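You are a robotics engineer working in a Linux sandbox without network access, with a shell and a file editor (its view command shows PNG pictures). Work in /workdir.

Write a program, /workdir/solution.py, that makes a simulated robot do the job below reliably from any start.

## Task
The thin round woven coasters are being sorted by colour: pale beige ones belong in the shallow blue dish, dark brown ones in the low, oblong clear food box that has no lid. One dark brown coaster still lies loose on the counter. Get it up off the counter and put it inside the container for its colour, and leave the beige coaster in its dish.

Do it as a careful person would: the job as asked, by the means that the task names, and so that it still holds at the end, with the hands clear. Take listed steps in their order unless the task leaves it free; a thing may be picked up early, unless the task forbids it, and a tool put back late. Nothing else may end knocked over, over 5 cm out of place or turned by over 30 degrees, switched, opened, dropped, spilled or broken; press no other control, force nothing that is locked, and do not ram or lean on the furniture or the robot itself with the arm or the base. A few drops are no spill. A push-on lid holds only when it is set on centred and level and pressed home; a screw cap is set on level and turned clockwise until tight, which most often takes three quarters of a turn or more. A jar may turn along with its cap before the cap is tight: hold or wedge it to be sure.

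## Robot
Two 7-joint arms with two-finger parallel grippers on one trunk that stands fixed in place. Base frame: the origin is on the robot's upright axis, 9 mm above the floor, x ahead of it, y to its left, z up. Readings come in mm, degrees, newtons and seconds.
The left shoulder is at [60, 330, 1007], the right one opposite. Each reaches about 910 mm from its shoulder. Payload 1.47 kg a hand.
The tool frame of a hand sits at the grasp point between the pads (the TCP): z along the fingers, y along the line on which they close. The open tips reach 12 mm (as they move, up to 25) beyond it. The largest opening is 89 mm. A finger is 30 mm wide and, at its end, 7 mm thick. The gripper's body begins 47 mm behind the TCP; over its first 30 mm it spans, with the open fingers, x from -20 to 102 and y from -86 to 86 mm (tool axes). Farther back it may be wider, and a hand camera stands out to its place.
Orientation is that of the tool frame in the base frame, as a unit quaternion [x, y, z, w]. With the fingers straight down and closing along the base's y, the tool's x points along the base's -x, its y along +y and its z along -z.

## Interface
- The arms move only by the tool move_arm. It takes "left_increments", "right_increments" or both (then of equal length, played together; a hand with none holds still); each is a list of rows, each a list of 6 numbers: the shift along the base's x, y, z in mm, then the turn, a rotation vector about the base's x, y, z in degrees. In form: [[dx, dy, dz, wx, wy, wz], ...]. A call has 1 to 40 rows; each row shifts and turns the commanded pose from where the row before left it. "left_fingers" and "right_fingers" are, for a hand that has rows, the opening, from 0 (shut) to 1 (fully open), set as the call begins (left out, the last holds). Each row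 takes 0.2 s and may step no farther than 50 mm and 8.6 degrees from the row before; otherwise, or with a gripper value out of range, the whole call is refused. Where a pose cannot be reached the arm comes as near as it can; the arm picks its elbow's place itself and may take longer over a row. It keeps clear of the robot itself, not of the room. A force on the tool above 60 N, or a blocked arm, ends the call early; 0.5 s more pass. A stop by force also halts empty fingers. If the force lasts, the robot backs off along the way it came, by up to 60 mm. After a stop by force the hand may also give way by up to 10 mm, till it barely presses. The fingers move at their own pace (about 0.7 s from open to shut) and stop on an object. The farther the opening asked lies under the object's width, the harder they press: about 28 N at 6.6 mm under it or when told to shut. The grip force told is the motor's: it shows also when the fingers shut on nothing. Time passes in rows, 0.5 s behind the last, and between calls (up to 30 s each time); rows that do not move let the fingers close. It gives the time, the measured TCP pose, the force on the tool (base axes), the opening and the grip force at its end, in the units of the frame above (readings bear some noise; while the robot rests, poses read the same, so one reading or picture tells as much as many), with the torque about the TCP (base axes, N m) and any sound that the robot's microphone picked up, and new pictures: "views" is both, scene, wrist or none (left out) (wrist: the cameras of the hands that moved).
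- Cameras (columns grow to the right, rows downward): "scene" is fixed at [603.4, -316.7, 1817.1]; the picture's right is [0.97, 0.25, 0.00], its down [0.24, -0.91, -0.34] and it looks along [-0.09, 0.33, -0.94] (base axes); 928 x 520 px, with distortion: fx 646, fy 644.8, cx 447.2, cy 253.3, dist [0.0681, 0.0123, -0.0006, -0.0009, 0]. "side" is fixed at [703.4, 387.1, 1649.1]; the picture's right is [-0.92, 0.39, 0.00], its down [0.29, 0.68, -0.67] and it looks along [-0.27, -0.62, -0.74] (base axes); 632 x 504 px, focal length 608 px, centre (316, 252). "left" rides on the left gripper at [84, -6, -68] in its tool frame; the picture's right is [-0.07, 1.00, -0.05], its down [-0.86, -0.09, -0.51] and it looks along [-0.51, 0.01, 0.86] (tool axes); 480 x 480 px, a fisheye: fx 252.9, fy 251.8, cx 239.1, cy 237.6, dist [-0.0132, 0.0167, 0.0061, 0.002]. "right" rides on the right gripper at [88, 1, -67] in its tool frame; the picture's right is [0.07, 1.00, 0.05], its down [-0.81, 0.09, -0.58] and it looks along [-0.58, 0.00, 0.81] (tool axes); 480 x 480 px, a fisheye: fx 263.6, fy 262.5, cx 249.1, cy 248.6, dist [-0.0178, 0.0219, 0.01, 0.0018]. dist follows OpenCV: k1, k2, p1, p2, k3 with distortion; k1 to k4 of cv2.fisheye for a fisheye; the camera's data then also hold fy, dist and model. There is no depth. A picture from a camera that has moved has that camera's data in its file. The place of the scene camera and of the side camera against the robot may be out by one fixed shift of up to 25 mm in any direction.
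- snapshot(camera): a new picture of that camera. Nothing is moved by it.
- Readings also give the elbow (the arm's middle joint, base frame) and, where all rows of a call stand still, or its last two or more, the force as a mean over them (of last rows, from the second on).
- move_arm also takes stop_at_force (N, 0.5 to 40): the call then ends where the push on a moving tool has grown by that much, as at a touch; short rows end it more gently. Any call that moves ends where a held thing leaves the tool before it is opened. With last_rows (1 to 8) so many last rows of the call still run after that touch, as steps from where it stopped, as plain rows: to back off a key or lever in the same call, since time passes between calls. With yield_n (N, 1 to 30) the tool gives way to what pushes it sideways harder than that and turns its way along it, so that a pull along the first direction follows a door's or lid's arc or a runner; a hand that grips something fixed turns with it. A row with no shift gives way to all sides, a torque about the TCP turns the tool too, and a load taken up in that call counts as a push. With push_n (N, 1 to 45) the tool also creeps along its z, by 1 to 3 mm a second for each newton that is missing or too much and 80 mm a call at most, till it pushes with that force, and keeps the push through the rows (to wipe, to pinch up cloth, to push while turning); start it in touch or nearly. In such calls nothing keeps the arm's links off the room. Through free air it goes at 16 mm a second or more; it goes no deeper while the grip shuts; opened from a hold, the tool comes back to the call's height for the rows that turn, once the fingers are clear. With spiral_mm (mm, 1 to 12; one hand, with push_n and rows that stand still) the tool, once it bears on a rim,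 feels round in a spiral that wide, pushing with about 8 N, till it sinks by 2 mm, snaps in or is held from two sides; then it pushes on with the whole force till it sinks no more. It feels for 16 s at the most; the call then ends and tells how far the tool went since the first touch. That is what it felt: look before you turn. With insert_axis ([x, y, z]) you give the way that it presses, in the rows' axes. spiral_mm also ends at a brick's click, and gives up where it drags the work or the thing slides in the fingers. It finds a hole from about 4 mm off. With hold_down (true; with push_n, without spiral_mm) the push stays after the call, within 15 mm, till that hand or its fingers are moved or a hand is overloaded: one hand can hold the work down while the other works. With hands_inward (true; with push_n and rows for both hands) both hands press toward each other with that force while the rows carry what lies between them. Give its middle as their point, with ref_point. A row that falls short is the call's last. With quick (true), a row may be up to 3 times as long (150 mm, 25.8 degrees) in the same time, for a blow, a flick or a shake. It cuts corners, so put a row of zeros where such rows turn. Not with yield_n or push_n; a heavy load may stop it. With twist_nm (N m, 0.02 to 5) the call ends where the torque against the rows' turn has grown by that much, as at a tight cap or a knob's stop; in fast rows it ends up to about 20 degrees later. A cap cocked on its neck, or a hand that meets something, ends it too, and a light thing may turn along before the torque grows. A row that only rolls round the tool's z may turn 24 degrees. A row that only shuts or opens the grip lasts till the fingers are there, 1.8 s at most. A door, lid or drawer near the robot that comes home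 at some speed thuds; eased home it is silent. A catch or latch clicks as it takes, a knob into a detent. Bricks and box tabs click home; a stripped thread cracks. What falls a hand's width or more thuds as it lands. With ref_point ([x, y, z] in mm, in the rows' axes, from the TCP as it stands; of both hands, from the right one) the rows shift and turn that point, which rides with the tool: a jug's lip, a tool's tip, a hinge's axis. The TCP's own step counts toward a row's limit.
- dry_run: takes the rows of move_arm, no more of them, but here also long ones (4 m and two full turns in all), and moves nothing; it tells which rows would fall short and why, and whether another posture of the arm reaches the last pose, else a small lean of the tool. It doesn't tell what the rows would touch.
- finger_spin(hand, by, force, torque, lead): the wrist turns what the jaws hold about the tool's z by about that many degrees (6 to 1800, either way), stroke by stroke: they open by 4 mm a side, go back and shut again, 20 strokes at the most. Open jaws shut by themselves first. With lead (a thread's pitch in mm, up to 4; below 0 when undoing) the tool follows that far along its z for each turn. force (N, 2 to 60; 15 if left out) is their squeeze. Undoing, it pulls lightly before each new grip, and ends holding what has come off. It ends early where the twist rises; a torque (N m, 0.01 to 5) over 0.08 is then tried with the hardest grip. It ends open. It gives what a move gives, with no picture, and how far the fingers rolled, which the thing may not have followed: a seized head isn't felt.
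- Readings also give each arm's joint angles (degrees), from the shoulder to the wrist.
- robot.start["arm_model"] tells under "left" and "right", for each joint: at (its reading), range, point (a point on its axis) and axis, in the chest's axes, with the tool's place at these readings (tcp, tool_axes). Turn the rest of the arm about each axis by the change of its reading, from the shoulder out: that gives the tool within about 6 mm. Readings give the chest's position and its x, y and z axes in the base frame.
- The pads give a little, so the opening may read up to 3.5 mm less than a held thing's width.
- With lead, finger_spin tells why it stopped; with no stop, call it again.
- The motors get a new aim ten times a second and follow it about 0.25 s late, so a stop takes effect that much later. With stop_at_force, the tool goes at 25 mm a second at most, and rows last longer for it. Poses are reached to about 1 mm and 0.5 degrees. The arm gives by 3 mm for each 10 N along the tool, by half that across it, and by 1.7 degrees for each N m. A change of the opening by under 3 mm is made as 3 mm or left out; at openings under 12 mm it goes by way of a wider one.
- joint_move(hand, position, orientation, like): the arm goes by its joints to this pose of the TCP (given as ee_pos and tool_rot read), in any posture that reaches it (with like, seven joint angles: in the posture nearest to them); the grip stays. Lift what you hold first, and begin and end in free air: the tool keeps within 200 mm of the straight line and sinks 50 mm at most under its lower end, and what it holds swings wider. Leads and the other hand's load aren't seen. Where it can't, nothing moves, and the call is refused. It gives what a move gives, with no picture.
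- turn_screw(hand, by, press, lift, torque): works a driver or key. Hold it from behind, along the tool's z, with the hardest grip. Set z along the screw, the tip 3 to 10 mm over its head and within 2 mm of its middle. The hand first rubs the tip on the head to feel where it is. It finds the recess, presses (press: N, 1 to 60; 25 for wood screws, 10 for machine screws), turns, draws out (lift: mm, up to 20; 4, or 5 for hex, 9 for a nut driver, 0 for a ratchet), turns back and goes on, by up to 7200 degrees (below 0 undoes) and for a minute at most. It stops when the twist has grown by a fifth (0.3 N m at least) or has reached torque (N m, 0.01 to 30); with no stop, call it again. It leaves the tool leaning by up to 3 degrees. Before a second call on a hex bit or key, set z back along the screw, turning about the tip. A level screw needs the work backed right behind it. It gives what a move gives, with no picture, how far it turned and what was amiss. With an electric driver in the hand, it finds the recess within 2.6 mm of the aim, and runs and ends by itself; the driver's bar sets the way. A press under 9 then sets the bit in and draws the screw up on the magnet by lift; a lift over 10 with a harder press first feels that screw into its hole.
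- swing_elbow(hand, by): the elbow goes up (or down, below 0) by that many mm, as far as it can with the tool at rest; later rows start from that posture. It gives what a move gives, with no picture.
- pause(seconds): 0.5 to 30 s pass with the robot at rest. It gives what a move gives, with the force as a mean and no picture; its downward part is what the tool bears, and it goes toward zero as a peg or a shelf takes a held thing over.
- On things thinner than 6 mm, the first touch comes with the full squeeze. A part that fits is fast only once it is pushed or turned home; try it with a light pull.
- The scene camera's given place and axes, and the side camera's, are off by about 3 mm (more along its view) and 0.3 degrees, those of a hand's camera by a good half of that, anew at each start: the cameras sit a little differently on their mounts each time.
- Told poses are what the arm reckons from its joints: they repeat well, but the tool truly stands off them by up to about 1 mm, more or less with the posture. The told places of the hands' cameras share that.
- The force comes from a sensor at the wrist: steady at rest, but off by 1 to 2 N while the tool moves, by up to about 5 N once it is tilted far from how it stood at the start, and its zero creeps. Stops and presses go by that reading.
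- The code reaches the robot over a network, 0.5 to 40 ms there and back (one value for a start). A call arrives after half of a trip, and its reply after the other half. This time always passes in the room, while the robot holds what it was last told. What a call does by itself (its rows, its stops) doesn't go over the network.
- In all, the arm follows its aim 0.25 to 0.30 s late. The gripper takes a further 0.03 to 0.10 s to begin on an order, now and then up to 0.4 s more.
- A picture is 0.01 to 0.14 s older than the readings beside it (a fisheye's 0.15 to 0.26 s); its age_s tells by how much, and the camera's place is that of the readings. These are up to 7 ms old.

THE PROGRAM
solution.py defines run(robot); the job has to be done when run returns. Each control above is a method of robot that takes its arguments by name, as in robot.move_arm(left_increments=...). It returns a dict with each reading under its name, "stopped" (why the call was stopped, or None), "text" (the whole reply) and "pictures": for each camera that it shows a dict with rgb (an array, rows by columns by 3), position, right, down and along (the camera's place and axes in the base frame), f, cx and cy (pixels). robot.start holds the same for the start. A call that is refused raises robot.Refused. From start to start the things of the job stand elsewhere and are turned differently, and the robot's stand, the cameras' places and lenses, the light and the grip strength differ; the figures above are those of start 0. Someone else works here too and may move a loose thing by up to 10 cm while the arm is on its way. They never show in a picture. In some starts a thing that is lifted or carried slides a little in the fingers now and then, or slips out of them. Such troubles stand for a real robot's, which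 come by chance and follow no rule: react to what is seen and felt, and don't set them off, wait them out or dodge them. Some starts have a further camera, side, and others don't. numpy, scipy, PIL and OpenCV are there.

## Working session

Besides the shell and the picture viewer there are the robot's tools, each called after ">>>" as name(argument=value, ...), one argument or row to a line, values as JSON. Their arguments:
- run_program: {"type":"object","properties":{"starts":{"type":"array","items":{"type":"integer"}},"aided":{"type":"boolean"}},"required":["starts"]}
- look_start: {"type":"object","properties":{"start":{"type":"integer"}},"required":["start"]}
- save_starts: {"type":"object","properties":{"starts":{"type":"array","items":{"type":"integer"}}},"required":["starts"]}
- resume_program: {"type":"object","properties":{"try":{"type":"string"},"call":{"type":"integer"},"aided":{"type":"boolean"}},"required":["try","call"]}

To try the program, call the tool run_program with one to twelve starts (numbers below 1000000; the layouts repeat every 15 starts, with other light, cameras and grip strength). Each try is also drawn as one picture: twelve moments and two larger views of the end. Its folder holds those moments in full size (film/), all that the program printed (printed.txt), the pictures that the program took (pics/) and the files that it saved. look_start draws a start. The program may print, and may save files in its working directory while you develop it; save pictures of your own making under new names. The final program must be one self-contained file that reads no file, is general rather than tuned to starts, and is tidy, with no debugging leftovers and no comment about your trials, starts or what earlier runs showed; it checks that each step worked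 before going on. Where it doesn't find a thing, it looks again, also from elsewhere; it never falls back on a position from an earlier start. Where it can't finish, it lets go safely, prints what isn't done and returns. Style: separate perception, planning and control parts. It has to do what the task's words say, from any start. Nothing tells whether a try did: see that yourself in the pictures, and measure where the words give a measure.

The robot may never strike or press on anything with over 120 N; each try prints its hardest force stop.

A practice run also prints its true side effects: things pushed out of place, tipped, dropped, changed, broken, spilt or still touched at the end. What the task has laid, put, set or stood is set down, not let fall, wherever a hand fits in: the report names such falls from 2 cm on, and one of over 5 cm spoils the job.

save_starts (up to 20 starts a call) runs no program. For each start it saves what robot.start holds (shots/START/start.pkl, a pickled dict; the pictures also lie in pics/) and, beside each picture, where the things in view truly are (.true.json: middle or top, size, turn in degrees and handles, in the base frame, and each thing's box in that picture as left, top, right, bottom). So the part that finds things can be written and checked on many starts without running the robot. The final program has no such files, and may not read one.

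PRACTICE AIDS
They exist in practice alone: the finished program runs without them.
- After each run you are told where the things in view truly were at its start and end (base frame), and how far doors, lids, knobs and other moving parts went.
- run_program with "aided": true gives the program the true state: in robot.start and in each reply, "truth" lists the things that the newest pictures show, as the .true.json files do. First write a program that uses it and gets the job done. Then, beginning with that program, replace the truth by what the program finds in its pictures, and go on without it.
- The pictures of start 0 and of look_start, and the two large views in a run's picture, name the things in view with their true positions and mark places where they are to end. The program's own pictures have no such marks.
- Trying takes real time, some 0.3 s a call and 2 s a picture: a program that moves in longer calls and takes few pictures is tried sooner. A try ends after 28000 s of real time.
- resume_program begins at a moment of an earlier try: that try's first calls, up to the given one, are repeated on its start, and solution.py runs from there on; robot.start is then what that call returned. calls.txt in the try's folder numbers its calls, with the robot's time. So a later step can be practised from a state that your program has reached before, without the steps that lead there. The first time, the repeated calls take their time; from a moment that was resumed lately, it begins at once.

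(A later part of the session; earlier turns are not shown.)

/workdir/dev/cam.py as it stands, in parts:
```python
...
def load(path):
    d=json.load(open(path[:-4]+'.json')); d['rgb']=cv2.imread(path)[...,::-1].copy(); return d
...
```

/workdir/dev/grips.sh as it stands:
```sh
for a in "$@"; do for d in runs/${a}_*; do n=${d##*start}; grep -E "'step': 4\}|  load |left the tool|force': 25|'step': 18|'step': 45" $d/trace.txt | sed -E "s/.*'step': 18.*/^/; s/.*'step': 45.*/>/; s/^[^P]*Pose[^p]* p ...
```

>>> run_program(
  starts=[1012,1013,1014,1015,1016,1017,1018,1019,1020,1021,1022,1023],
)

```text
start 1012: the program ran to its end; ended at 68 s after 43 calls; force stops 0; side effects: none; picture: runs/056_start1012/film.png
truly, at the start (base frame, mm): woven coaster middle [623.0, 135.0, 921.0], turned 84.0 degrees; foodbox top [612.0, -32.0, 922.0], turned 59.0 degrees; food box middle [612.0, -32.0, 951.0], turned 59.0 degrees
truly, at the end (base frame, mm): woven coaster middle [610.0, -32.0, 925.0], turned 25.0 degrees; foodbox top [612.0, -32.0, 922.0], turned 59.0 degrees; woven coaster middle [740.0, 392.0, 932.0], turned -95.0 degrees; shallow dish middle [740.0, 392.0, 933.0], turned -95.0 degrees
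The dark coaster has been set down in the food box.

start 1013: the program ran to its end; ended at 109 s after 67 calls; force stops 0; side effects: none; picture: runs/056_start1013/film.png
truly, at the start (base frame, mm): woven coaster middle [642.0, 152.0, 919.0], turned -29.0 degrees; foodbox top [693.0, -129.0, 920.0], turned -59.0 degrees
truly, at the end (base frame, mm): woven coaster middle [692.0, -130.0, 923.0], turned -48.0 degrees; foodbox top [693.0, -129.0, 920.0], turned -59.0 degrees; food box middle [693.0, -129.0, 948.0], turned -59.0 degrees
The dark coaster has been set down in the food box.

start 1014: the program ran to its end; ended at 81 s after 42 calls; force stops 0; side effects: none; picture: runs/056_start1014/film.png
truly, at the start (base frame, mm): woven coaster middle [779.0, 96.0, 932.0], turned -124.0 degrees; foodbox top [641.0, -143.0, 933.0], turned -150.0 degrees; food box middle [641.0, -143.0, 962.0], turned -150.0 degrees
truly, at the end (base frame, mm): woven coaster middle [639.0, -143.0, 936.0], turned 154.0 degrees; foodbox top [641.0, -143.0, 933.0], turned -150.0 degrees; food box middle [641.0, -143.0, 962.0], turned -150.0 degrees
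truly, parts that move: blender pulse button slides from 0 (shut) to 4 (open) mm: -0 at the start, -0 to -0 on the way, -0 at the end
The dark coaster has been set down in the food box.

start 1015: the program ran to its end; ended at 77 s after 46 calls; force stops 0; side effects: none; picture: runs/056_start1015/film.png
truly, at the start (base frame, mm): woven coaster middle [811.0, 138.0, 922.0], turned -75.0 degrees; foodbox top [692.0, -116.0, 923.0], turned 76.0 degrees; food box middle [692.0, -116.0, 951.0], turned 76.0 degrees
truly, at the end (base frame, mm): woven coaster middle [690.0, -117.0, 926.0], turned -70.0 degrees; foodbox top [692.0, -116.0, 923.0], turned 76.0 degrees; food box middle [692.0, -116.0, 951.0], turned 76.0 degrees
The dark coaster has been set down in the food box.

start 1016: the program ran to its end; ended at 155 s after 89 calls; force stops 0; side effects: none; picture: runs/056_start1016/film.png
truly, at the start (base frame, mm): woven coaster middle [679.0, 104.0, 931.0], turned -176.0 degrees; foodbox top [711.0, -35.0, 932.0], turned -180.0 degrees; food box middle [711.0, -35.0, 960.0], turned -180.0 degrees
truly, at the end (base frame, mm): woven coaster middle [720.0, -36.0, 935.0], turned -146.0 degrees; foodbox top [711.0, -35.0, 932.0], turned -180.0 degrees
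The dark coaster has been set down in the food box.

start 1017: the program ran to its end; ended at 153 s after 82 calls; force stops 0; side effects: none; picture: runs/056_start1017/film.png
truly, at the start (base frame, mm): woven coaster middle [625.0, 212.0, 932.0], turned -180.0 degrees; foodbox top [624.0, -13.0, 933.0], turned -150.0 degrees; food box middle [624.0, -13.0, 961.0], turned -150.0 degrees
truly, at the end (base frame, mm): woven coaster middle [624.0, -10.0, 936.0], turned 154.0 degrees; foodbox top [624.0, -13.0, 933.0], turned -150.0 degrees; back left burner knob middle [541.0, -511.0, 837.0], turned to 0.0 degrees (shut 0.0, open 180.0)
truly, parts that move: back left burner knob turns from 0 (shut) to 180 (open) degrees: 0 at the start, 0 to 0 on the way, 0 at the end
The dark coaster has been set down in the food box.

start 1018: the program ran to its end; ended at 76 s after 41 calls; force stops 0; side effects: none; picture: runs/056_start1018/film.png
truly, at the start (base frame, mm): woven coaster middle [604.0, 152.0, 926.0], turned -122.0 degrees; foodbox top [623.0, -4.0, 927.0], turned 5.0 degrees; food box middle [623.0, -4.0, 955.0], turned 5.0 degrees
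truly, at the end (base frame, mm): woven coaster middle [623.0, -2.0, 930.0], turned -164.0 degrees; foodbox top [623.0, -4.0, 927.0], turned 5.0 degrees; woven coaster middle [666.0, 450.0, 936.0], turned -86.0 degrees; shallow dish middle [666.0, 450.0, 937.0], turned -86.0 degrees
The dark coaster has been set down in the food box.

start 1019: the program ran to its end; ended at 85 s after 46 calls; force stops 0; side effects: none; picture: runs/056_start1019/film.png
truly, at the start (base frame, mm): woven coaster middle [641.0, 94.0, 931.0], turned 95.0 degrees; foodbox top [729.0, -178.0, 932.0], turned 30.0 degrees; food box middle [729.0, -178.0, 961.0], turned 30.0 degrees
truly, at the end (base frame, mm): woven coaster middle [735.0, -172.0, 935.0], turned -3.0 degrees; foodbox top [729.0, -178.0, 932.0], turned 30.0 degrees; food box middle [729.0, -178.0, 961.0], turned 30.0 degrees
The dark coaster has been set down in the food box.

start 1020: the program ran to its end; ended at 75 s after 44 calls; force stops 0; side effects: none; picture: runs/056_start1020/film.png
truly, at the start (base frame, mm): woven coaster middle [762.0, -27.0, 914.0], turned -79.0 degrees; foodbox top [571.0, -172.0, 915.0], turned 126.0 degrees; food box middle [571.0, -172.0, 944.0], turned 126.0 degrees; clothes brush middle [350.0, 909.0, 976.0], turned -16.0 degrees; cooking oil bottle middle [751.0, 762.0, 1077.0], turned -75.0 degrees
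truly, at the end (base frame, mm): woven coaster middle [569.0, -171.0, 918.0], turned -88.0 degrees; foodbox top [571.0, -172.0, 915.0], turned 126.0 degrees; food box middle [571.0, -172.0, 944.0], turned 126.0 degrees
The dark coaster has been set down in the food box.

start 1021: the program ran to its end; ended at 78 s after 42 calls; force stops 0; side effects: none; picture: runs/056_start1021/film.png
truly, at the start (base frame, mm): woven coaster middle [600.0, 250.0, 932.0], turned 128.0 degrees; foodbox top [668.0, 96.0, 933.0], turned -173.0 degrees; food box middle [668.0, 96.0, 961.0], turned -173.0 degrees
truly, at the end (base frame, mm): woven coaster middle [668.0, 99.0, 936.0], turned 41.0 degrees; foodbox top [668.0, 96.0, 933.0], turned -173.0 degrees; woven coaster middle [699.0, 495.0, 942.0], turned -85.0 degrees; shallow dish middle [699.0, 495.0, 944.0], turned -85.0 degrees; back left burner knob middle [544.0, -475.0, 837.0], turned to 0.0 degrees (shut 0.0, open 180.0); food box middle [668.0, 96.0, 961.0], turned -173.0 degrees
truly, parts that move: back left burner knob turns from 0 (shut) to 180 (open) degrees: 0 at the start, 0 to 0 on the way, 0 at the end
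The dark coaster has been set down in the food box.

start 1022: the program ran to its end; ended at 80 s after 46 calls; force stops 0; side effects: none; picture: runs/056_start1022/film.png
truly, at the start (base frame, mm): woven coaster middle [682.0, 147.0, 928.0], turned 30.0 degrees; foodbox top [762.0, -87.0, 929.0], turned -116.0 degrees
truly, at the end (base frame, mm): woven coaster middle [761.0, -86.0, 932.0], turned -37.0 degrees; foodbox top [762.0, -87.0, 929.0], turned -116.0 degrees
The dark coaster has been set down in the food box.

start 1023: the program ran to its end; ended at 80 s after 42 calls; force stops 0; side effects: none; picture: runs/056_start1023/film.png
truly, at the start (base frame, mm): woven coaster middle [597.0, 258.0, 918.0], turned -171.0 degrees; foodbox top [648.0, -18.0, 919.0], turned -106.0 degrees; food box middle [648.0, -18.0, 947.0], turned -106.0 degrees; woven coaster middle [627.0, 397.0, 928.0], turned -88.0 degrees; shallow dish middle [627.0, 397.0, 930.0], turned -88.0 degrees
truly, at the end (base frame, mm): woven coaster middle [646.0, -17.0, 922.0], turned -117.0 degrees; foodbox top [648.0, -18.0, 919.0], turned -106.0 degrees; woven coaster middle [627.0, 397.0, 928.0], turned -88.0 degrees; shallow dish middle [627.0, 397.0, 930.0], turned -88.0 degrees; back left burner knob middle [471.0, -502.0, 823.0], turned to 0.0 degrees (shut 0.0, open 180.0)
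truly, parts that move: back left burner knob turns from 0 (shut) to 180 (open) degrees: 0 at the start, 0 to 0 on the way, 0 at the end
The dark coaster has been set down in the food box.
```

>>> run_program(
  starts=[20404,31805,47106,52207,68408,73509,84610,99011,123462,234568,345674,456780],
)

```text
start 20404: the program ran to its end; ended at 129 s after 70 calls; force stops 0; side effects: none; picture: runs/057_start20404/film.png
truly, at the start (base frame, mm): woven coaster middle [680.0, 101.0, 932.0], turned 69.0 degrees; foodbox top [750.0, -74.0, 933.0], turned -37.0 degrees
truly, at the end (base frame, mm): woven coaster middle [756.0, -82.0, 936.0], turned 86.0 degrees; foodbox top [750.0, -74.0, 933.0], turned -37.0 degrees; woven coaster middle [744.0, 366.0, 942.0], turned -89.0 degrees; shallow dish middle [744.0, 366.0, 944.0], turned -89.0 degrees
The dark coaster has been set down in the food box.

start 31805: the program ran to its end; ended at 82 s after 42 calls; force stops 0; side effects: none; picture: runs/057_start31805/film.png
truly, at the start (base frame, mm): woven coaster middle [607.0, 144.0, 925.0], turned -92.0 degrees; foodbox top [596.0, -119.0, 926.0], turned -4.0 degrees; food box middle [596.0, -119.0, 955.0], turned -4.0 degrees
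truly, at the end (base frame, mm): woven coaster middle [601.0, -120.0, 929.0], turned -150.0 degrees; foodbox top [596.0, -119.0, 926.0], turned -4.0 degrees; food box middle [596.0, -119.0, 955.0], turned -4.0 degrees; woven coaster middle [708.0, 385.0, 936.0], turned -90.0 degrees; shallow dish middle [708.0, 385.0, 937.0], turned -90.0 degrees
The dark coaster has been set down in the food box.

start 47106: the program ran to its end; ended at 79 s after 44 calls; force stops 0; side effects: none; picture: runs/057_start47106/film.png
truly, at the start (base frame, mm): woven coaster middle [653.0, 214.0, 924.0], turned -168.0 degrees; foodbox top [706.0, 35.0, 925.0], turned -52.0 degrees
truly, at the end (base frame, mm): woven coaster middle [712.0, 29.0, 928.0], turned -176.0 degrees; foodbox top [706.0, 35.0, 925.0], turned -52.0 degrees; woven coaster middle [657.0, 488.0, 934.0], turned -84.0 degrees; shallow dish middle [657.0, 488.0, 936.0], turned -84.0 degrees
The dark coaster has been set down in the food box.

start 52207: the program ran to its end; ended at 76 s after 45 calls; force stops 0; side effects: none; picture: runs/057_start52207/film.png
truly, at the start (base frame, mm): woven coaster middle [623.0, 135.0, 921.0], turned 84.0 degrees; foodbox top [612.0, -32.0, 922.0], turned 59.0 degrees; food box middle [612.0, -32.0, 951.0], turned 59.0 degrees
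truly, at the end (base frame, mm): woven coaster middle [611.0, -32.0, 925.0], turned 25.0 degrees; foodbox top [612.0, -32.0, 922.0], turned 59.0 degrees; woven coaster middle [740.0, 392.0, 932.0], turned -95.0 degrees; shallow dish middle [740.0, 392.0, 933.0], turned -95.0 degrees
The dark coaster has been set down in the food box.

start 68408: the program ran to its end; ended at 78 s after 45 calls; force stops 0; side effects: none; picture: runs/057_start68408/film.png
truly, at the start (base frame, mm): woven coaster middle [642.0, 152.0, 919.0], turned -29.0 degrees; foodbox top [693.0, -129.0, 920.0], turned -59.0 degrees; food box middle [693.0, -129.0, 948.0], turned -59.0 degrees
truly, at the end (base frame, mm): woven coaster middle [692.0, -130.0, 923.0], turned -26.0 degrees; foodbox top [693.0, -129.0, 920.0], turned -59.0 degrees; food box middle [693.0, -129.0, 948.0], turned -59.0 degrees
The dark coaster has been set down in the food box.

start 73509: the program ran to its end; ended at 85 s after 45 calls; force stops 0; side effects: none; picture: runs/057_start73509/film.png
truly, at the start (base frame, mm): woven coaster middle [779.0, 96.0, 932.0], turned -124.0 degrees; foodbox top [641.0, -143.0, 933.0], turned -150.0 degrees; food box middle [641.0, -143.0, 962.0], turned -150.0 degrees
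truly, at the end (base frame, mm): woven coaster middle [639.0, -143.0, 936.0], turned -116.0 degrees; foodbox top [641.0, -143.0, 933.0], turned -150.0 degrees; food box middle [641.0, -143.0, 962.0], turned -150.0 degrees
The dark coaster has been set down in the food box.

start 84610: the program ran to its end; ended at 75 s after 45 calls; force stops 0; side effects: none; picture: runs/057_start84610/film.png
truly, at the start (base frame, mm): woven coaster middle [811.0, 138.0, 922.0], turned -75.0 degrees; foodbox top [692.0, -116.0, 923.0], turned 76.0 degrees; food box middle [692.0, -116.0, 951.0], turned 76.0 degrees
truly, at the end (base frame, mm): woven coaster middle [691.0, -115.0, 926.0], turned -70.0 degrees; foodbox top [692.0, -116.0, 923.0], turned 76.0 degrees; food box middle [692.0, -116.0, 951.0], turned 76.0 degrees
The dark coaster has been set down in the food box.

start 99011: the program ran to its end; ended at 87 s after 45 calls; force stops 0; side effects: none; picture: runs/057_start99011/film.png
truly, at the start (base frame, mm): woven coaster middle [679.0, 104.0, 931.0], turned -176.0 degrees; foodbox top [711.0, -35.0, 932.0], turned -180.0 degrees
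truly, at the end (base frame, mm): woven coaster middle [712.0, -35.0, 935.0], turned -168.0 degrees; foodbox top [711.0, -35.0, 932.0], turned -180.0 degrees
The dark coaster has been set down in the food box.

start 123462: the program ran to its end; ended at 78 s after 42 calls; force stops 0; side effects: none; picture: runs/057_start123462/film.png
truly, at the start (base frame, mm): woven coaster middle [625.0, 212.0, 932.0], turned -180.0 degrees; foodbox top [624.0, -13.0, 933.0], turned -150.0 degrees; food box middle [624.0, -13.0, 961.0], turned -150.0 degrees
truly, at the end (base frame, mm): woven coaster middle [625.0, -11.0, 936.0], turned 131.0 degrees; foodbox top [624.0, -13.0, 933.0], turned -150.0 degrees; back left burner knob middle [541.0, -511.0, 837.0], turned to 0.0 degrees (shut 0.0, open 180.0)
truly, parts that move: back left burner knob turns from 0 (shut) to 180 (open) degrees: 0 at the start, 0 to 0 on the way, 0 at the end
The dark coaster has been set down in the food box.

start 234568: the program ran to its end; ended at 83 s after 45 calls; force stops 0; side effects: none; picture: runs/057_start234568/film.png
truly, at the start (base frame, mm): woven coaster middle [604.0, 152.0, 926.0], turned -122.0 degrees; foodbox top [623.0, -4.0, 927.0], turned 5.0 degrees; food box middle [623.0, -4.0, 955.0], turned 5.0 degrees
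truly, at the end (base frame, mm): woven coaster middle [623.0, -2.0, 930.0], turned -164.0 degrees; foodbox top [623.0, -4.0, 927.0], turned 5.0 degrees; woven coaster middle [666.0, 450.0, 936.0], turned -86.0 degrees; shallow dish middle [666.0, 450.0, 937.0], turned -86.0 degrees
The dark coaster has been set down in the food box.

start 345674: the program ran to its end; ended at 93 s after 56 calls; force stops 0; side effects: none; picture: runs/057_start345674/film.png
truly, at the start (base frame, mm): woven coaster middle [641.0, 94.0, 931.0], turned 95.0 degrees; foodbox top [729.0, -178.0, 932.0], turned 30.0 degrees
truly, at the end (base frame, mm): woven coaster middle [728.0, -178.0, 935.0], turned -3.0 degrees; foodbox top [729.0, -178.0, 932.0], turned 30.0 degrees; food box middle [729.0, -178.0, 961.0], turned 30.0 degrees
truly, parts that move: blender pulse button slides from 0 (shut) to 4 (open) mm: -0 at the start, -0 to -0 on the way, -0 at the end; blender high button slides from 0 (shut) to 4 (open) mm: -0 at the start, -0 to -0 on the way, -0 at the end
The dark coaster has been set down in the food box.

start 456780: the program ran to its end; ended at 138 s after 78 calls; force stops 0; side effects: none; picture: runs/057_start456780/film.png
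truly, at the start (base frame, mm): woven coaster middle [762.0, -27.0, 914.0], turned -79.0 degrees; foodbox top [571.0, -172.0, 915.0], turned 126.0 degrees; food box middle [571.0, -172.0, 944.0], turned 126.0 degrees
truly, at the end (base frame, mm): woven coaster middle [568.0, -172.0, 918.0], turned -110.0 degrees; foodbox top [571.0, -172.0, 915.0], turned 126.0 degrees; food box middle [571.0, -172.0, 944.0], turned 126.0 degrees
The dark coaster has been set down in the food box.
```

```bash
cd /workdir && cat > dev/sheet.py <<'E'
import sys,glob,json,os,numpy as np
from PIL import Image,ImageDraw
d=sys.argv[1]
fs=[f for f in sorted(glob.glob(f'runs/{d}/pics/*.png')) if ('left' in f or 'right' in f) and int(os.path.basename(f)[:3])>8]
W=200; n=8; rows=(len(fs)+n-1)//n
im=Image.new('RGB',(W*n,W*rows))
for k,f in enumerate(fs):
    t=Image.open(f).convert('RGB').crop((60,60,420,420)).resize((W,W)); j=json.load(open(f[:-3]+'json'))
    ImageDraw.Draw(t).text((3,3),os.path.basename(f)[:5]+' z%.0f'%j['position'][2],fill=(255,255,0))
    im.paste(t,(W*(k%n),W*(k//n)))
im.save(f'dev/sheet_{d}.png')
E
for d in 056_start1013 056_start1016 056_start1017 057_start20404 057_start345674 057_start456780; do python3 dev/sheet.py $d; echo $d; awk '{printf "%s%.1f ", ($4=="snapshot"?"S":""), $2-p; p=$2}' runs/$d/calls.txt; echo; done
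```

```text
056_start1013
6.6 6.6 S0.3 S0.3 S0.0 S0.0 5.7 S0.3 2.7 S0.2 1.8 S0.3 3.7 2.6 S0.3 0.8 2.6 0.8 1.6 0.7 3.8 S0.3 3.9 S0.2 3.9 S0.3 3.9 S0.3 1.7 1.6 1.6 1.2 S0.3 2.6 S0.3 3.8 2.3 S0.3 0.8 2.8 0.7 0.8 1.6 0.8 2.3 S0.3 2.5 S0.3 2.5 S0.3 2.5 S0.3 1.8 1.4 S0.2 S0.2 1.9 S0.3 2.8 1.4 0.8 1.6 1.6 1.3 1.4 S0.3 2.9 
056_start1016
6.6 6.5 S0.3 S0.2 S0.1 S0.0 7.2 S0.3 2.3 0.8 S0.2 3.6 S0.2 3.6 1.8 S0.3 1.3 1.6 2.9 0.7 S0.3 3.3 5.3 1.6 S0.2 3.3 2.9 S0.3 0.7 2.4 0.7 1.5 0.8 3.7 S0.3 4.0 S0.2 3.9 S0.3 3.8 S0.3 1.9 2.5 S0.3 2.6 4.2 1.4 0.7 1.6 1.5 1.5 1.3 0.7 S0.3 2.2 S0.2 3.6 2.1 S0.3 0.7 2.6 0.7 1.5 0.8 3.7 S0.3 3.8 S0.2 3.9 S0.2 4.1 S0.2 1.8 1.9 S0.3 S0.3 S0.0 2.6 1.5 S0.3 1.9 1.3 0.7 1.6 1.5 1.3 2.6 S0.2 3.4 
056_start1017
6.6 6.6 S0.2 S0.3 S0.0 S0.1 6.3 S0.3 2.0 S0.2 2.9 S0.3 4.6 2.2 S0.3 1.4 1.6 1.4 S0.2 1.6 S0.3 3.8 2.2 S0.3 0.8 2.5 0.8 1.6 0.7 5.4 S0.3 5.5 S0.2 5.5 S0.3 5.5 S0.3 2.0 1.9 S0.3 2.1 4.4 1.4 0.8 1.5 1.6 1.4 1.2 S0.2 2.3 S0.2 3.8 2.1 S0.3 0.8 2.4 0.7 1.6 0.8 5.6 S0.2 5.7 S0.3 5.8 S0.3 5.8 S0.2 2.0 1.6 S0.2 S0.4 1.7 S0.3 2.1 1.3 0.8 1.6 1.5 1.4 1.8 S0.3 3.3 
057_start20404
6.6 6.5 S0.3 S0.3 S0.1 S0.0 6.4 S0.3 1.8 S0.3 3.1 S0.3 3.7 1.8 S0.3 1.3 1.6 2.4 S0.3 4.6 2.4 4.5 3.4 2.3 1.5 4.0 0.8 0.7 1.6 2.9 1.9 S0.3 3.1 5.3 1.5 S0.3 3.5 2.3 S0.3 0.8 2.5 0.8 1.5 0.8 3.8 S0.2 3.9 S0.3 3.8 S0.3 3.8 S0.3 1.7 1.6 S0.3 S0.3 S0.1 1.8 0.7 S0.3 1.8 1.4 0.7 1.6 1.5 1.4 1.7 S0.3 3.4 0.7 
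057_start345674
6.7 6.5 S0.3 S0.3 S0.0 S0.0 6.5 1.6 S0.2 2.4 S0.2 1.8 0.7 S0.3 3.7 1.5 S0.2 1.4 1.7 1.3 S0.2 2.0 S0.3 3.8 2.1 S0.3 0.7 2.4 0.9 1.5 0.7 3.9 S0.2 4.1 S0.2 3.8 S0.3 3.8 S0.3 1.7 0.7 4.0 S0.3 S0.0 1.6 0.7 S0.3 1.9 1.4 0.9 1.5 1.5 1.5 2.5 S0.3 2.9 
057_start456780
6.6 6.5 S0.3 S0.3 S0.0 S0.0 5.3 S0.3 2.1 S0.3 2.9 S0.2 3.7 2.5 S0.3 1.6 2.3 1.5 1.6 0.7 4.0 S0.2 4.1 S0.3 4.0 0.7 S0.3 4.2 S0.2 4.1 S0.2 4.1 S0.2 1.5 1.6 0.9 1.6 S0.2 2.9 S0.3 3.7 2.4 S0.3 0.8 2.3 0.7 1.6 0.7 4.0 S0.3 4.2 S0.3 4.0 S0.3 4.0 S0.3 4.8 0.7 S0.3 4.3 S0.3 4.0 S0.3 1.8 1.8 S0.3 S0.3 1.8 S0.2 1.9 1.3 0.8 1.5 1.6 1.3 1.5 S0.2 2.6 
```

>>> save_starts(
  starts=[47106],
)

```text
shots/47106: start.pkl, pics/000_scene.true.json, pics/000_right.true.json, pics/000_left.true.json, pics/000_side.true.json
```

View /workdir/dev/sheet_056_start1016.png

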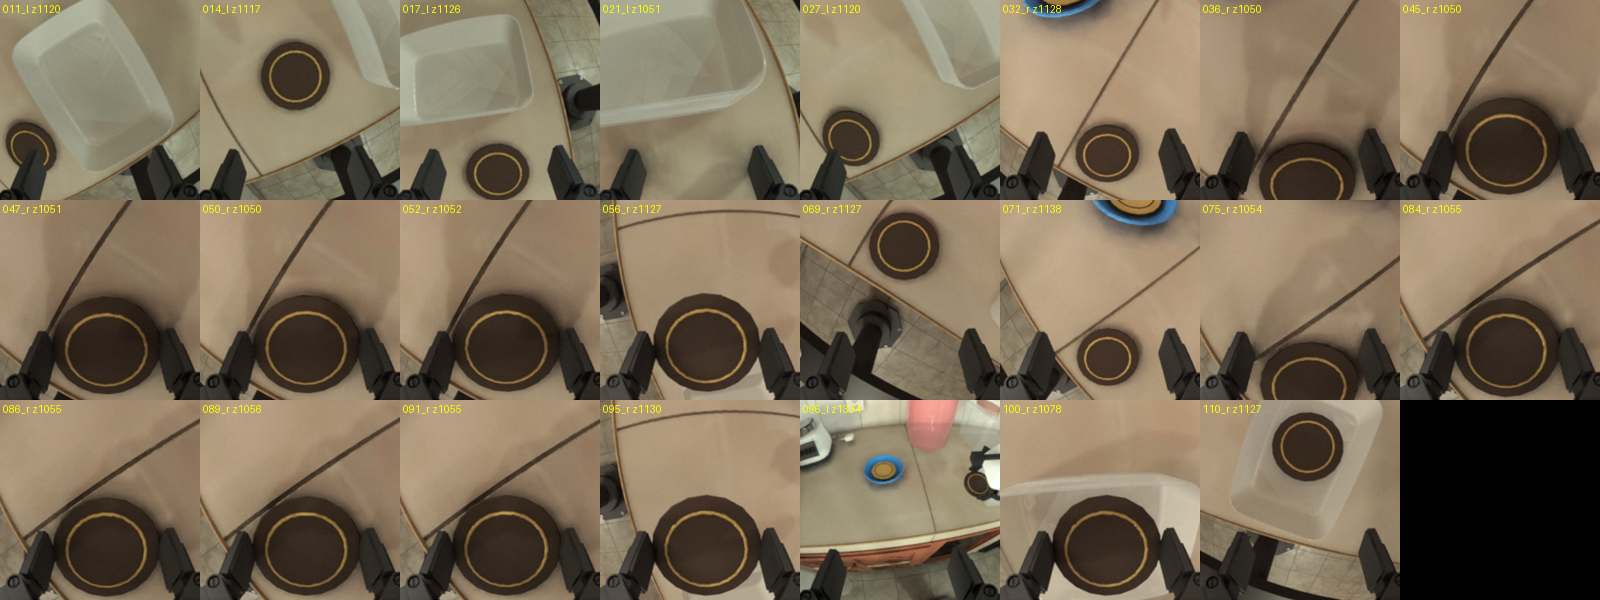

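View /workdir/dev/sheet_056_start1017.png

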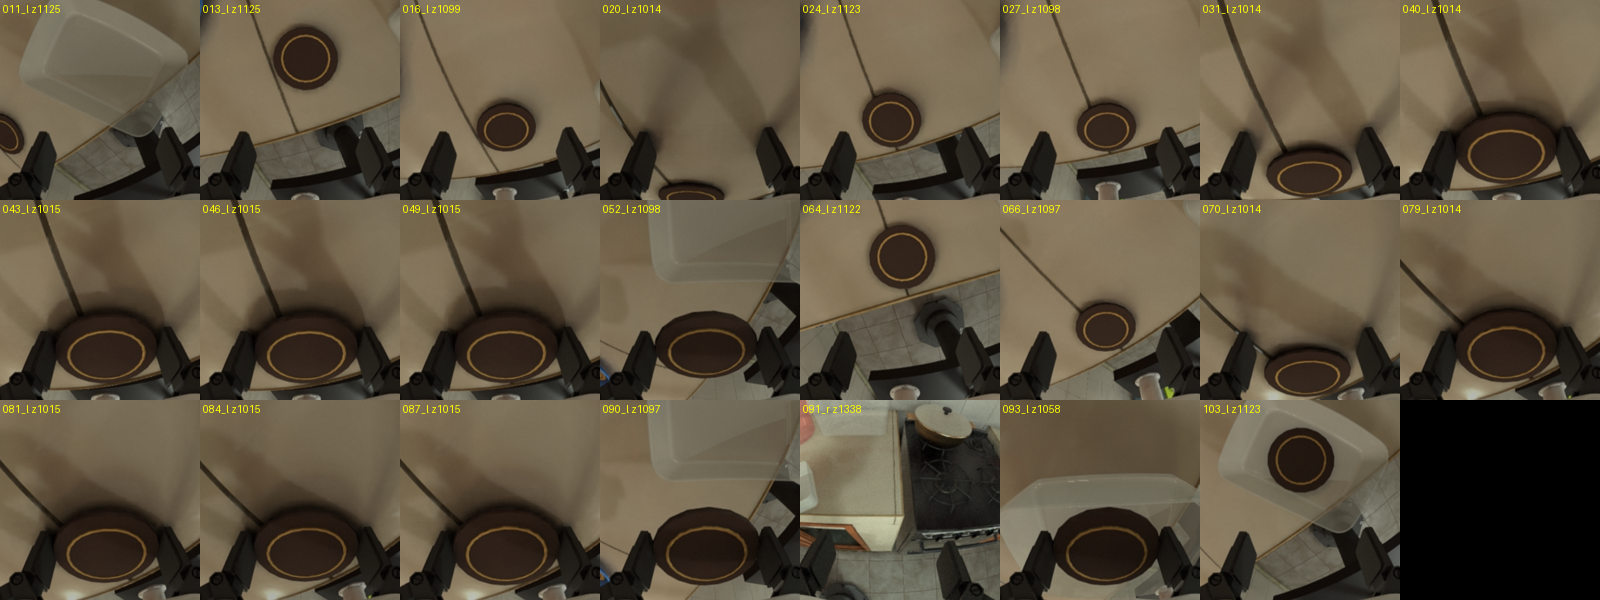

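View /workdir/dev/sheet_056_start1013.png

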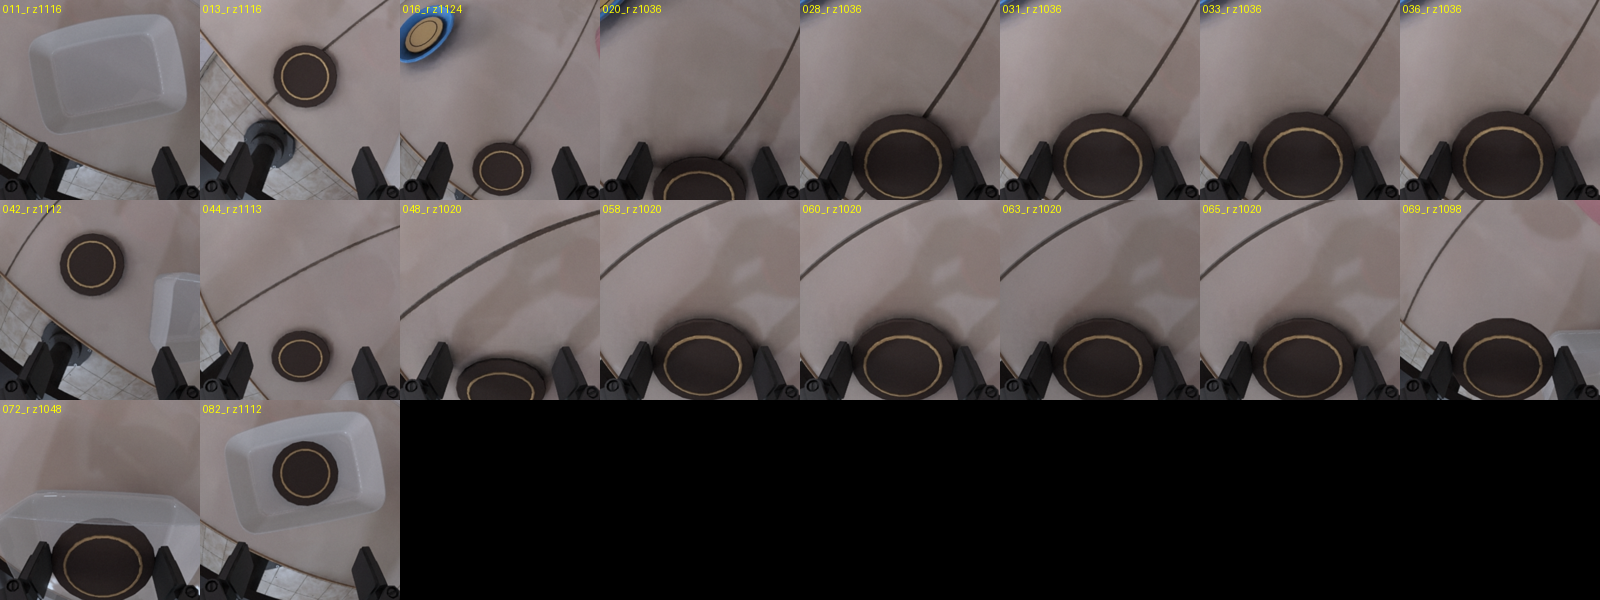

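View /workdir/dev/sheet_057_start20404.png

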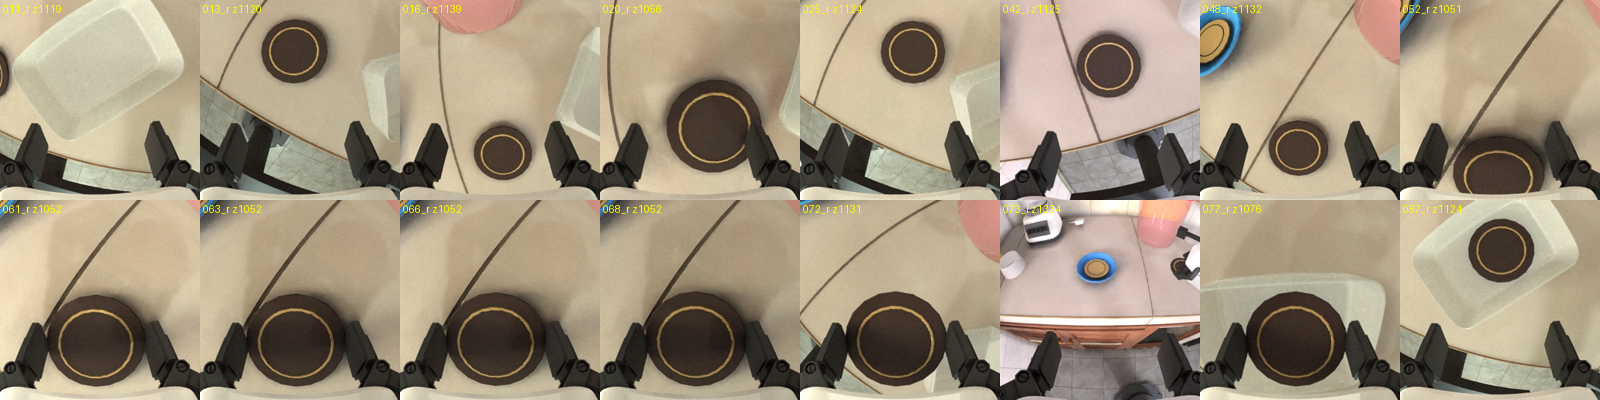

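View /workdir/dev/sheet_057_start345674.png

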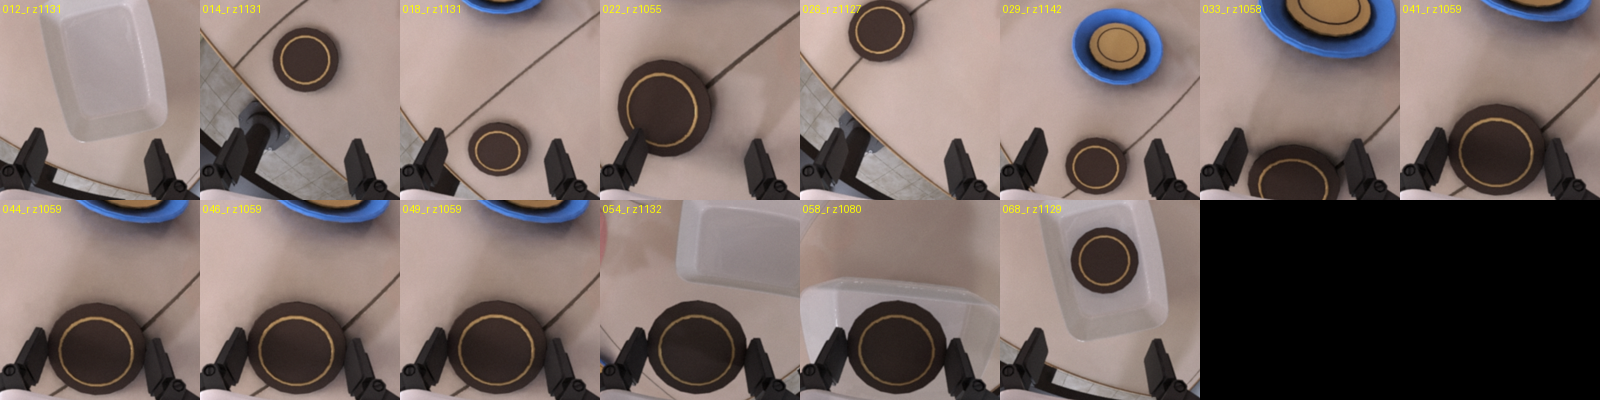

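View /workdir/dev/sheet_057_start456780.png

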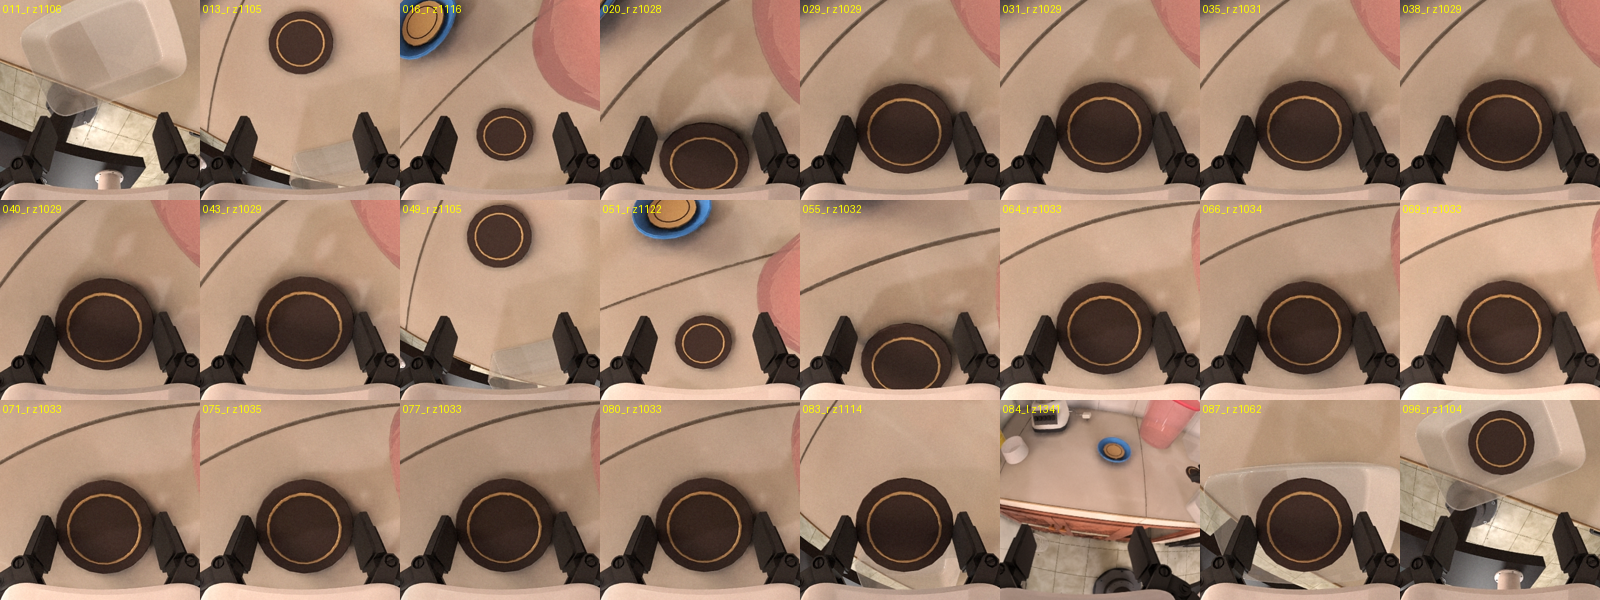

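```bash
cd /workdir && python3 - <<'E'
import json,glob
for f in glob.glob('shots/47106/pics/*.true.json')+glob.glob('shots/6/pics/000_scene.true.json')+glob.glob('shots/21/pics/000_scene.true.json'):
    t=json.load(open(f)); t=t.get('things',t) if isinstance(t,dict) else t
    print(f,[(x['name'],x.get('centre')) for x in t if 'dish' in x['name']])
E
python3 dev/sheet.py 057_start47106; awk '{printf "%s%.1f ", ($4=="snapshot"?"S":""), $2-p; p=$2}' runs/057_start47106/calls.txt
```

```text
shots/47106/pics/000_side.true.json []
shots/47106/pics/000_scene.true.json []
shots/47106/pics/000_right.true.json []
shots/47106/pics/000_left.true.json []
shots/6/pics/000_scene.true.json []
shots/21/pics/000_scene.true.json []
6.6 6.6 S0.2 S0.4 S0.0 S0.0 7.0 S0.2 2.6 1.6 S0.3 2.9 S0.2 3.8 2.3 S0.3 0.8 2.3 0.8 1.6 0.7 3.8 S0.3 3.9 S0.2 3.9 S0.3 3.9 S0.3 1.8 1.1 S0.3 S0.4 2.1 S0.3 2.0 1.3 0.9 1.6 1.5 1.5 2.7 S0.3 3.4 
```

View /workdir/runs/057_start47106/film.png

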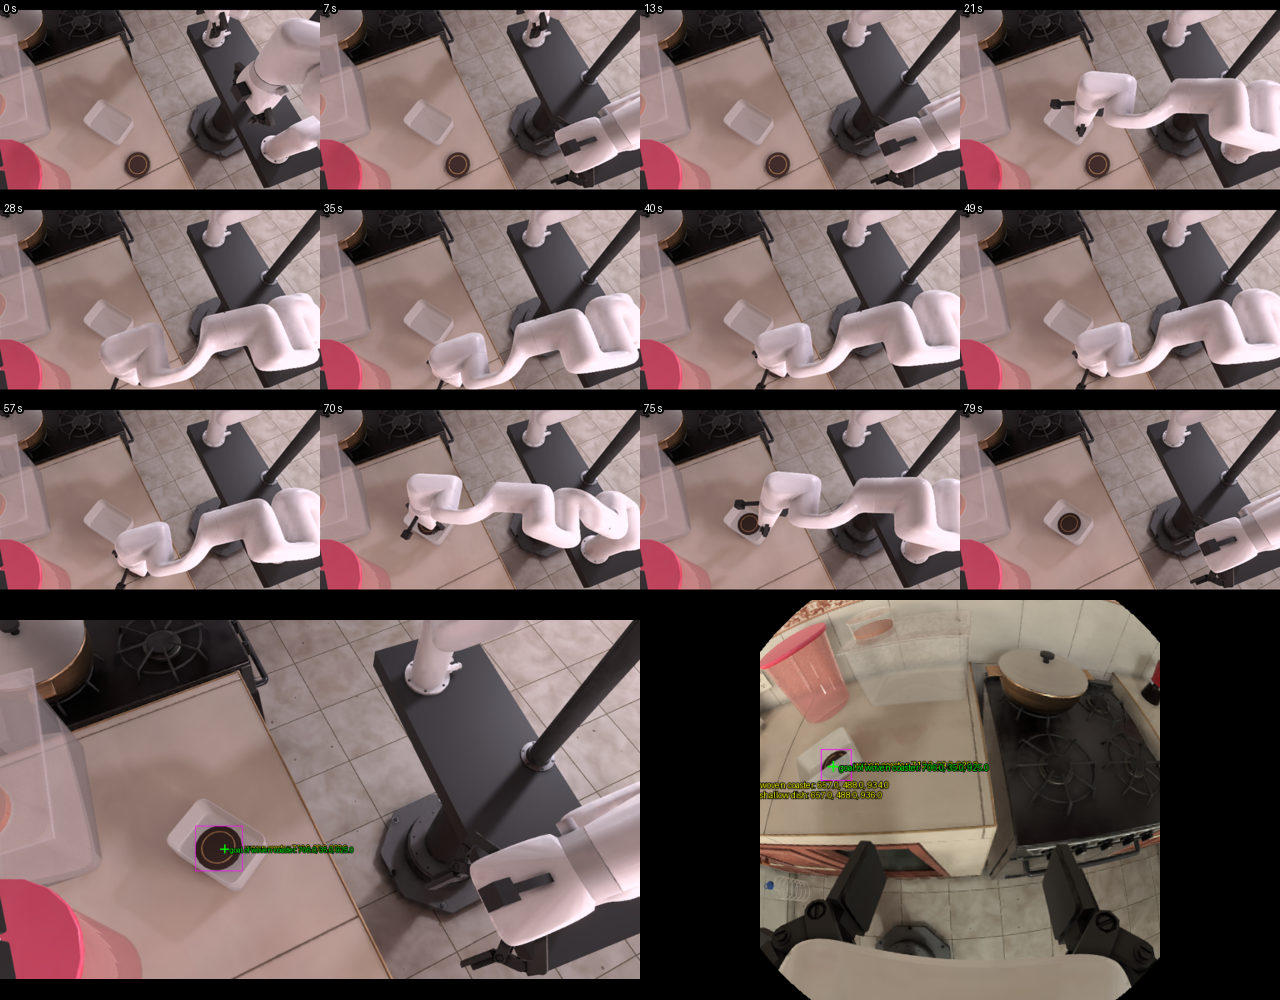

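```bash
cd /workdir && sh dev/grips.sh 042 046 047 | grep -E "^L(0|2|4|8|9|10|11) " | sed -E 's/\([^)]*\)//g'; cmp dev/main.py solution.py
```

```text
L0 042_start195 ^ | p35 6.5@35 7.6@35 8.5@35 9.1@40 ^ 9.5@40 > 6.7@40 ^ 
L0 046_start210 | p30  5.6@35  7.0@35  8.0@35  7.9@40 ^ 7.9@40 > 8.1@40 ^ 
L0 047_start120 | p30  7.0@30  7.5@35  8.4@35  9.4@35 ^ 7.7@40 > 8.0@40 ^ 
L2 042_start197 | p35 7.4@35 7.9@40 9.4@40 10.3@40 ^ 10.3@40 > 10.5@40 ^ 
L2 046_start212 | p35  7.5@35  7.7@40  9.2@40  8.7@40 ^ 9.1@40 > 7.6@40 ^ 
L2 047_start122 | p35  7.2@35  8.0@40  8.5@40  9.6@40 ^ 9.2@40 > 8.5@40 ^ 
L2 047_start152 | p35  6.8@35  7.6@40  5.1@40  4.4@40 SLIP ^ | p35  6.5@40  7.1@40  7.4@40  7.9@40 ^ 7.2@51 > 5.6@51 ^ 
L4 042_start199 ^ ^ | p35 5.0@35 6.0@35 5.4@35 5.9@35 ^ 6.2@35 > 4.2@35 ^ 
L4 046_start214 | p35  7.1@40  8.2@40  9.0@40  8.8@45 ^ 8.4@45 > 8.5@45 ^ 
L8 042_start203 | p30 6.3@35 6.2@35 8.3@35 9.9@35 ^ 9.6@35 > 9.8@35 ^ 
L8 046_start218 | p30  7.9@30  7.6@35  7.9@35  8.4@35 ^ 7.6@35 > 7.8@35 ^ 
L8 047_start158 ^ | p40  7.1@40  5.8@40  7.2@40  6.4@40 ^ 7.9@40 > 6.5@40 ^ 
L9 042_start204 | p30 7.8@30 8.6@35 10.3@35 ^ 5.1@35 ^ | p35 6.9@35 8.7@35 9.7@40 11.3@40 ^ 10.8@40 > 8.0@40 ^ 
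L10 042_start205 | p35 6.1@35 6.8@35 7.9@35 7.6@40 ^ 7.9@40 > 4.2@40 ^ 
L11 042_start206 | p30 6.8@35 8.8@35 7.4@24 ^ 7.3@24 > 7.2@24 ^ 
L11 047_start146 ^ | p30  7.3@30  4.8@35  6.5@30  7.7@25 ^ 6.9@25 > 7.0@25 ^ 
```

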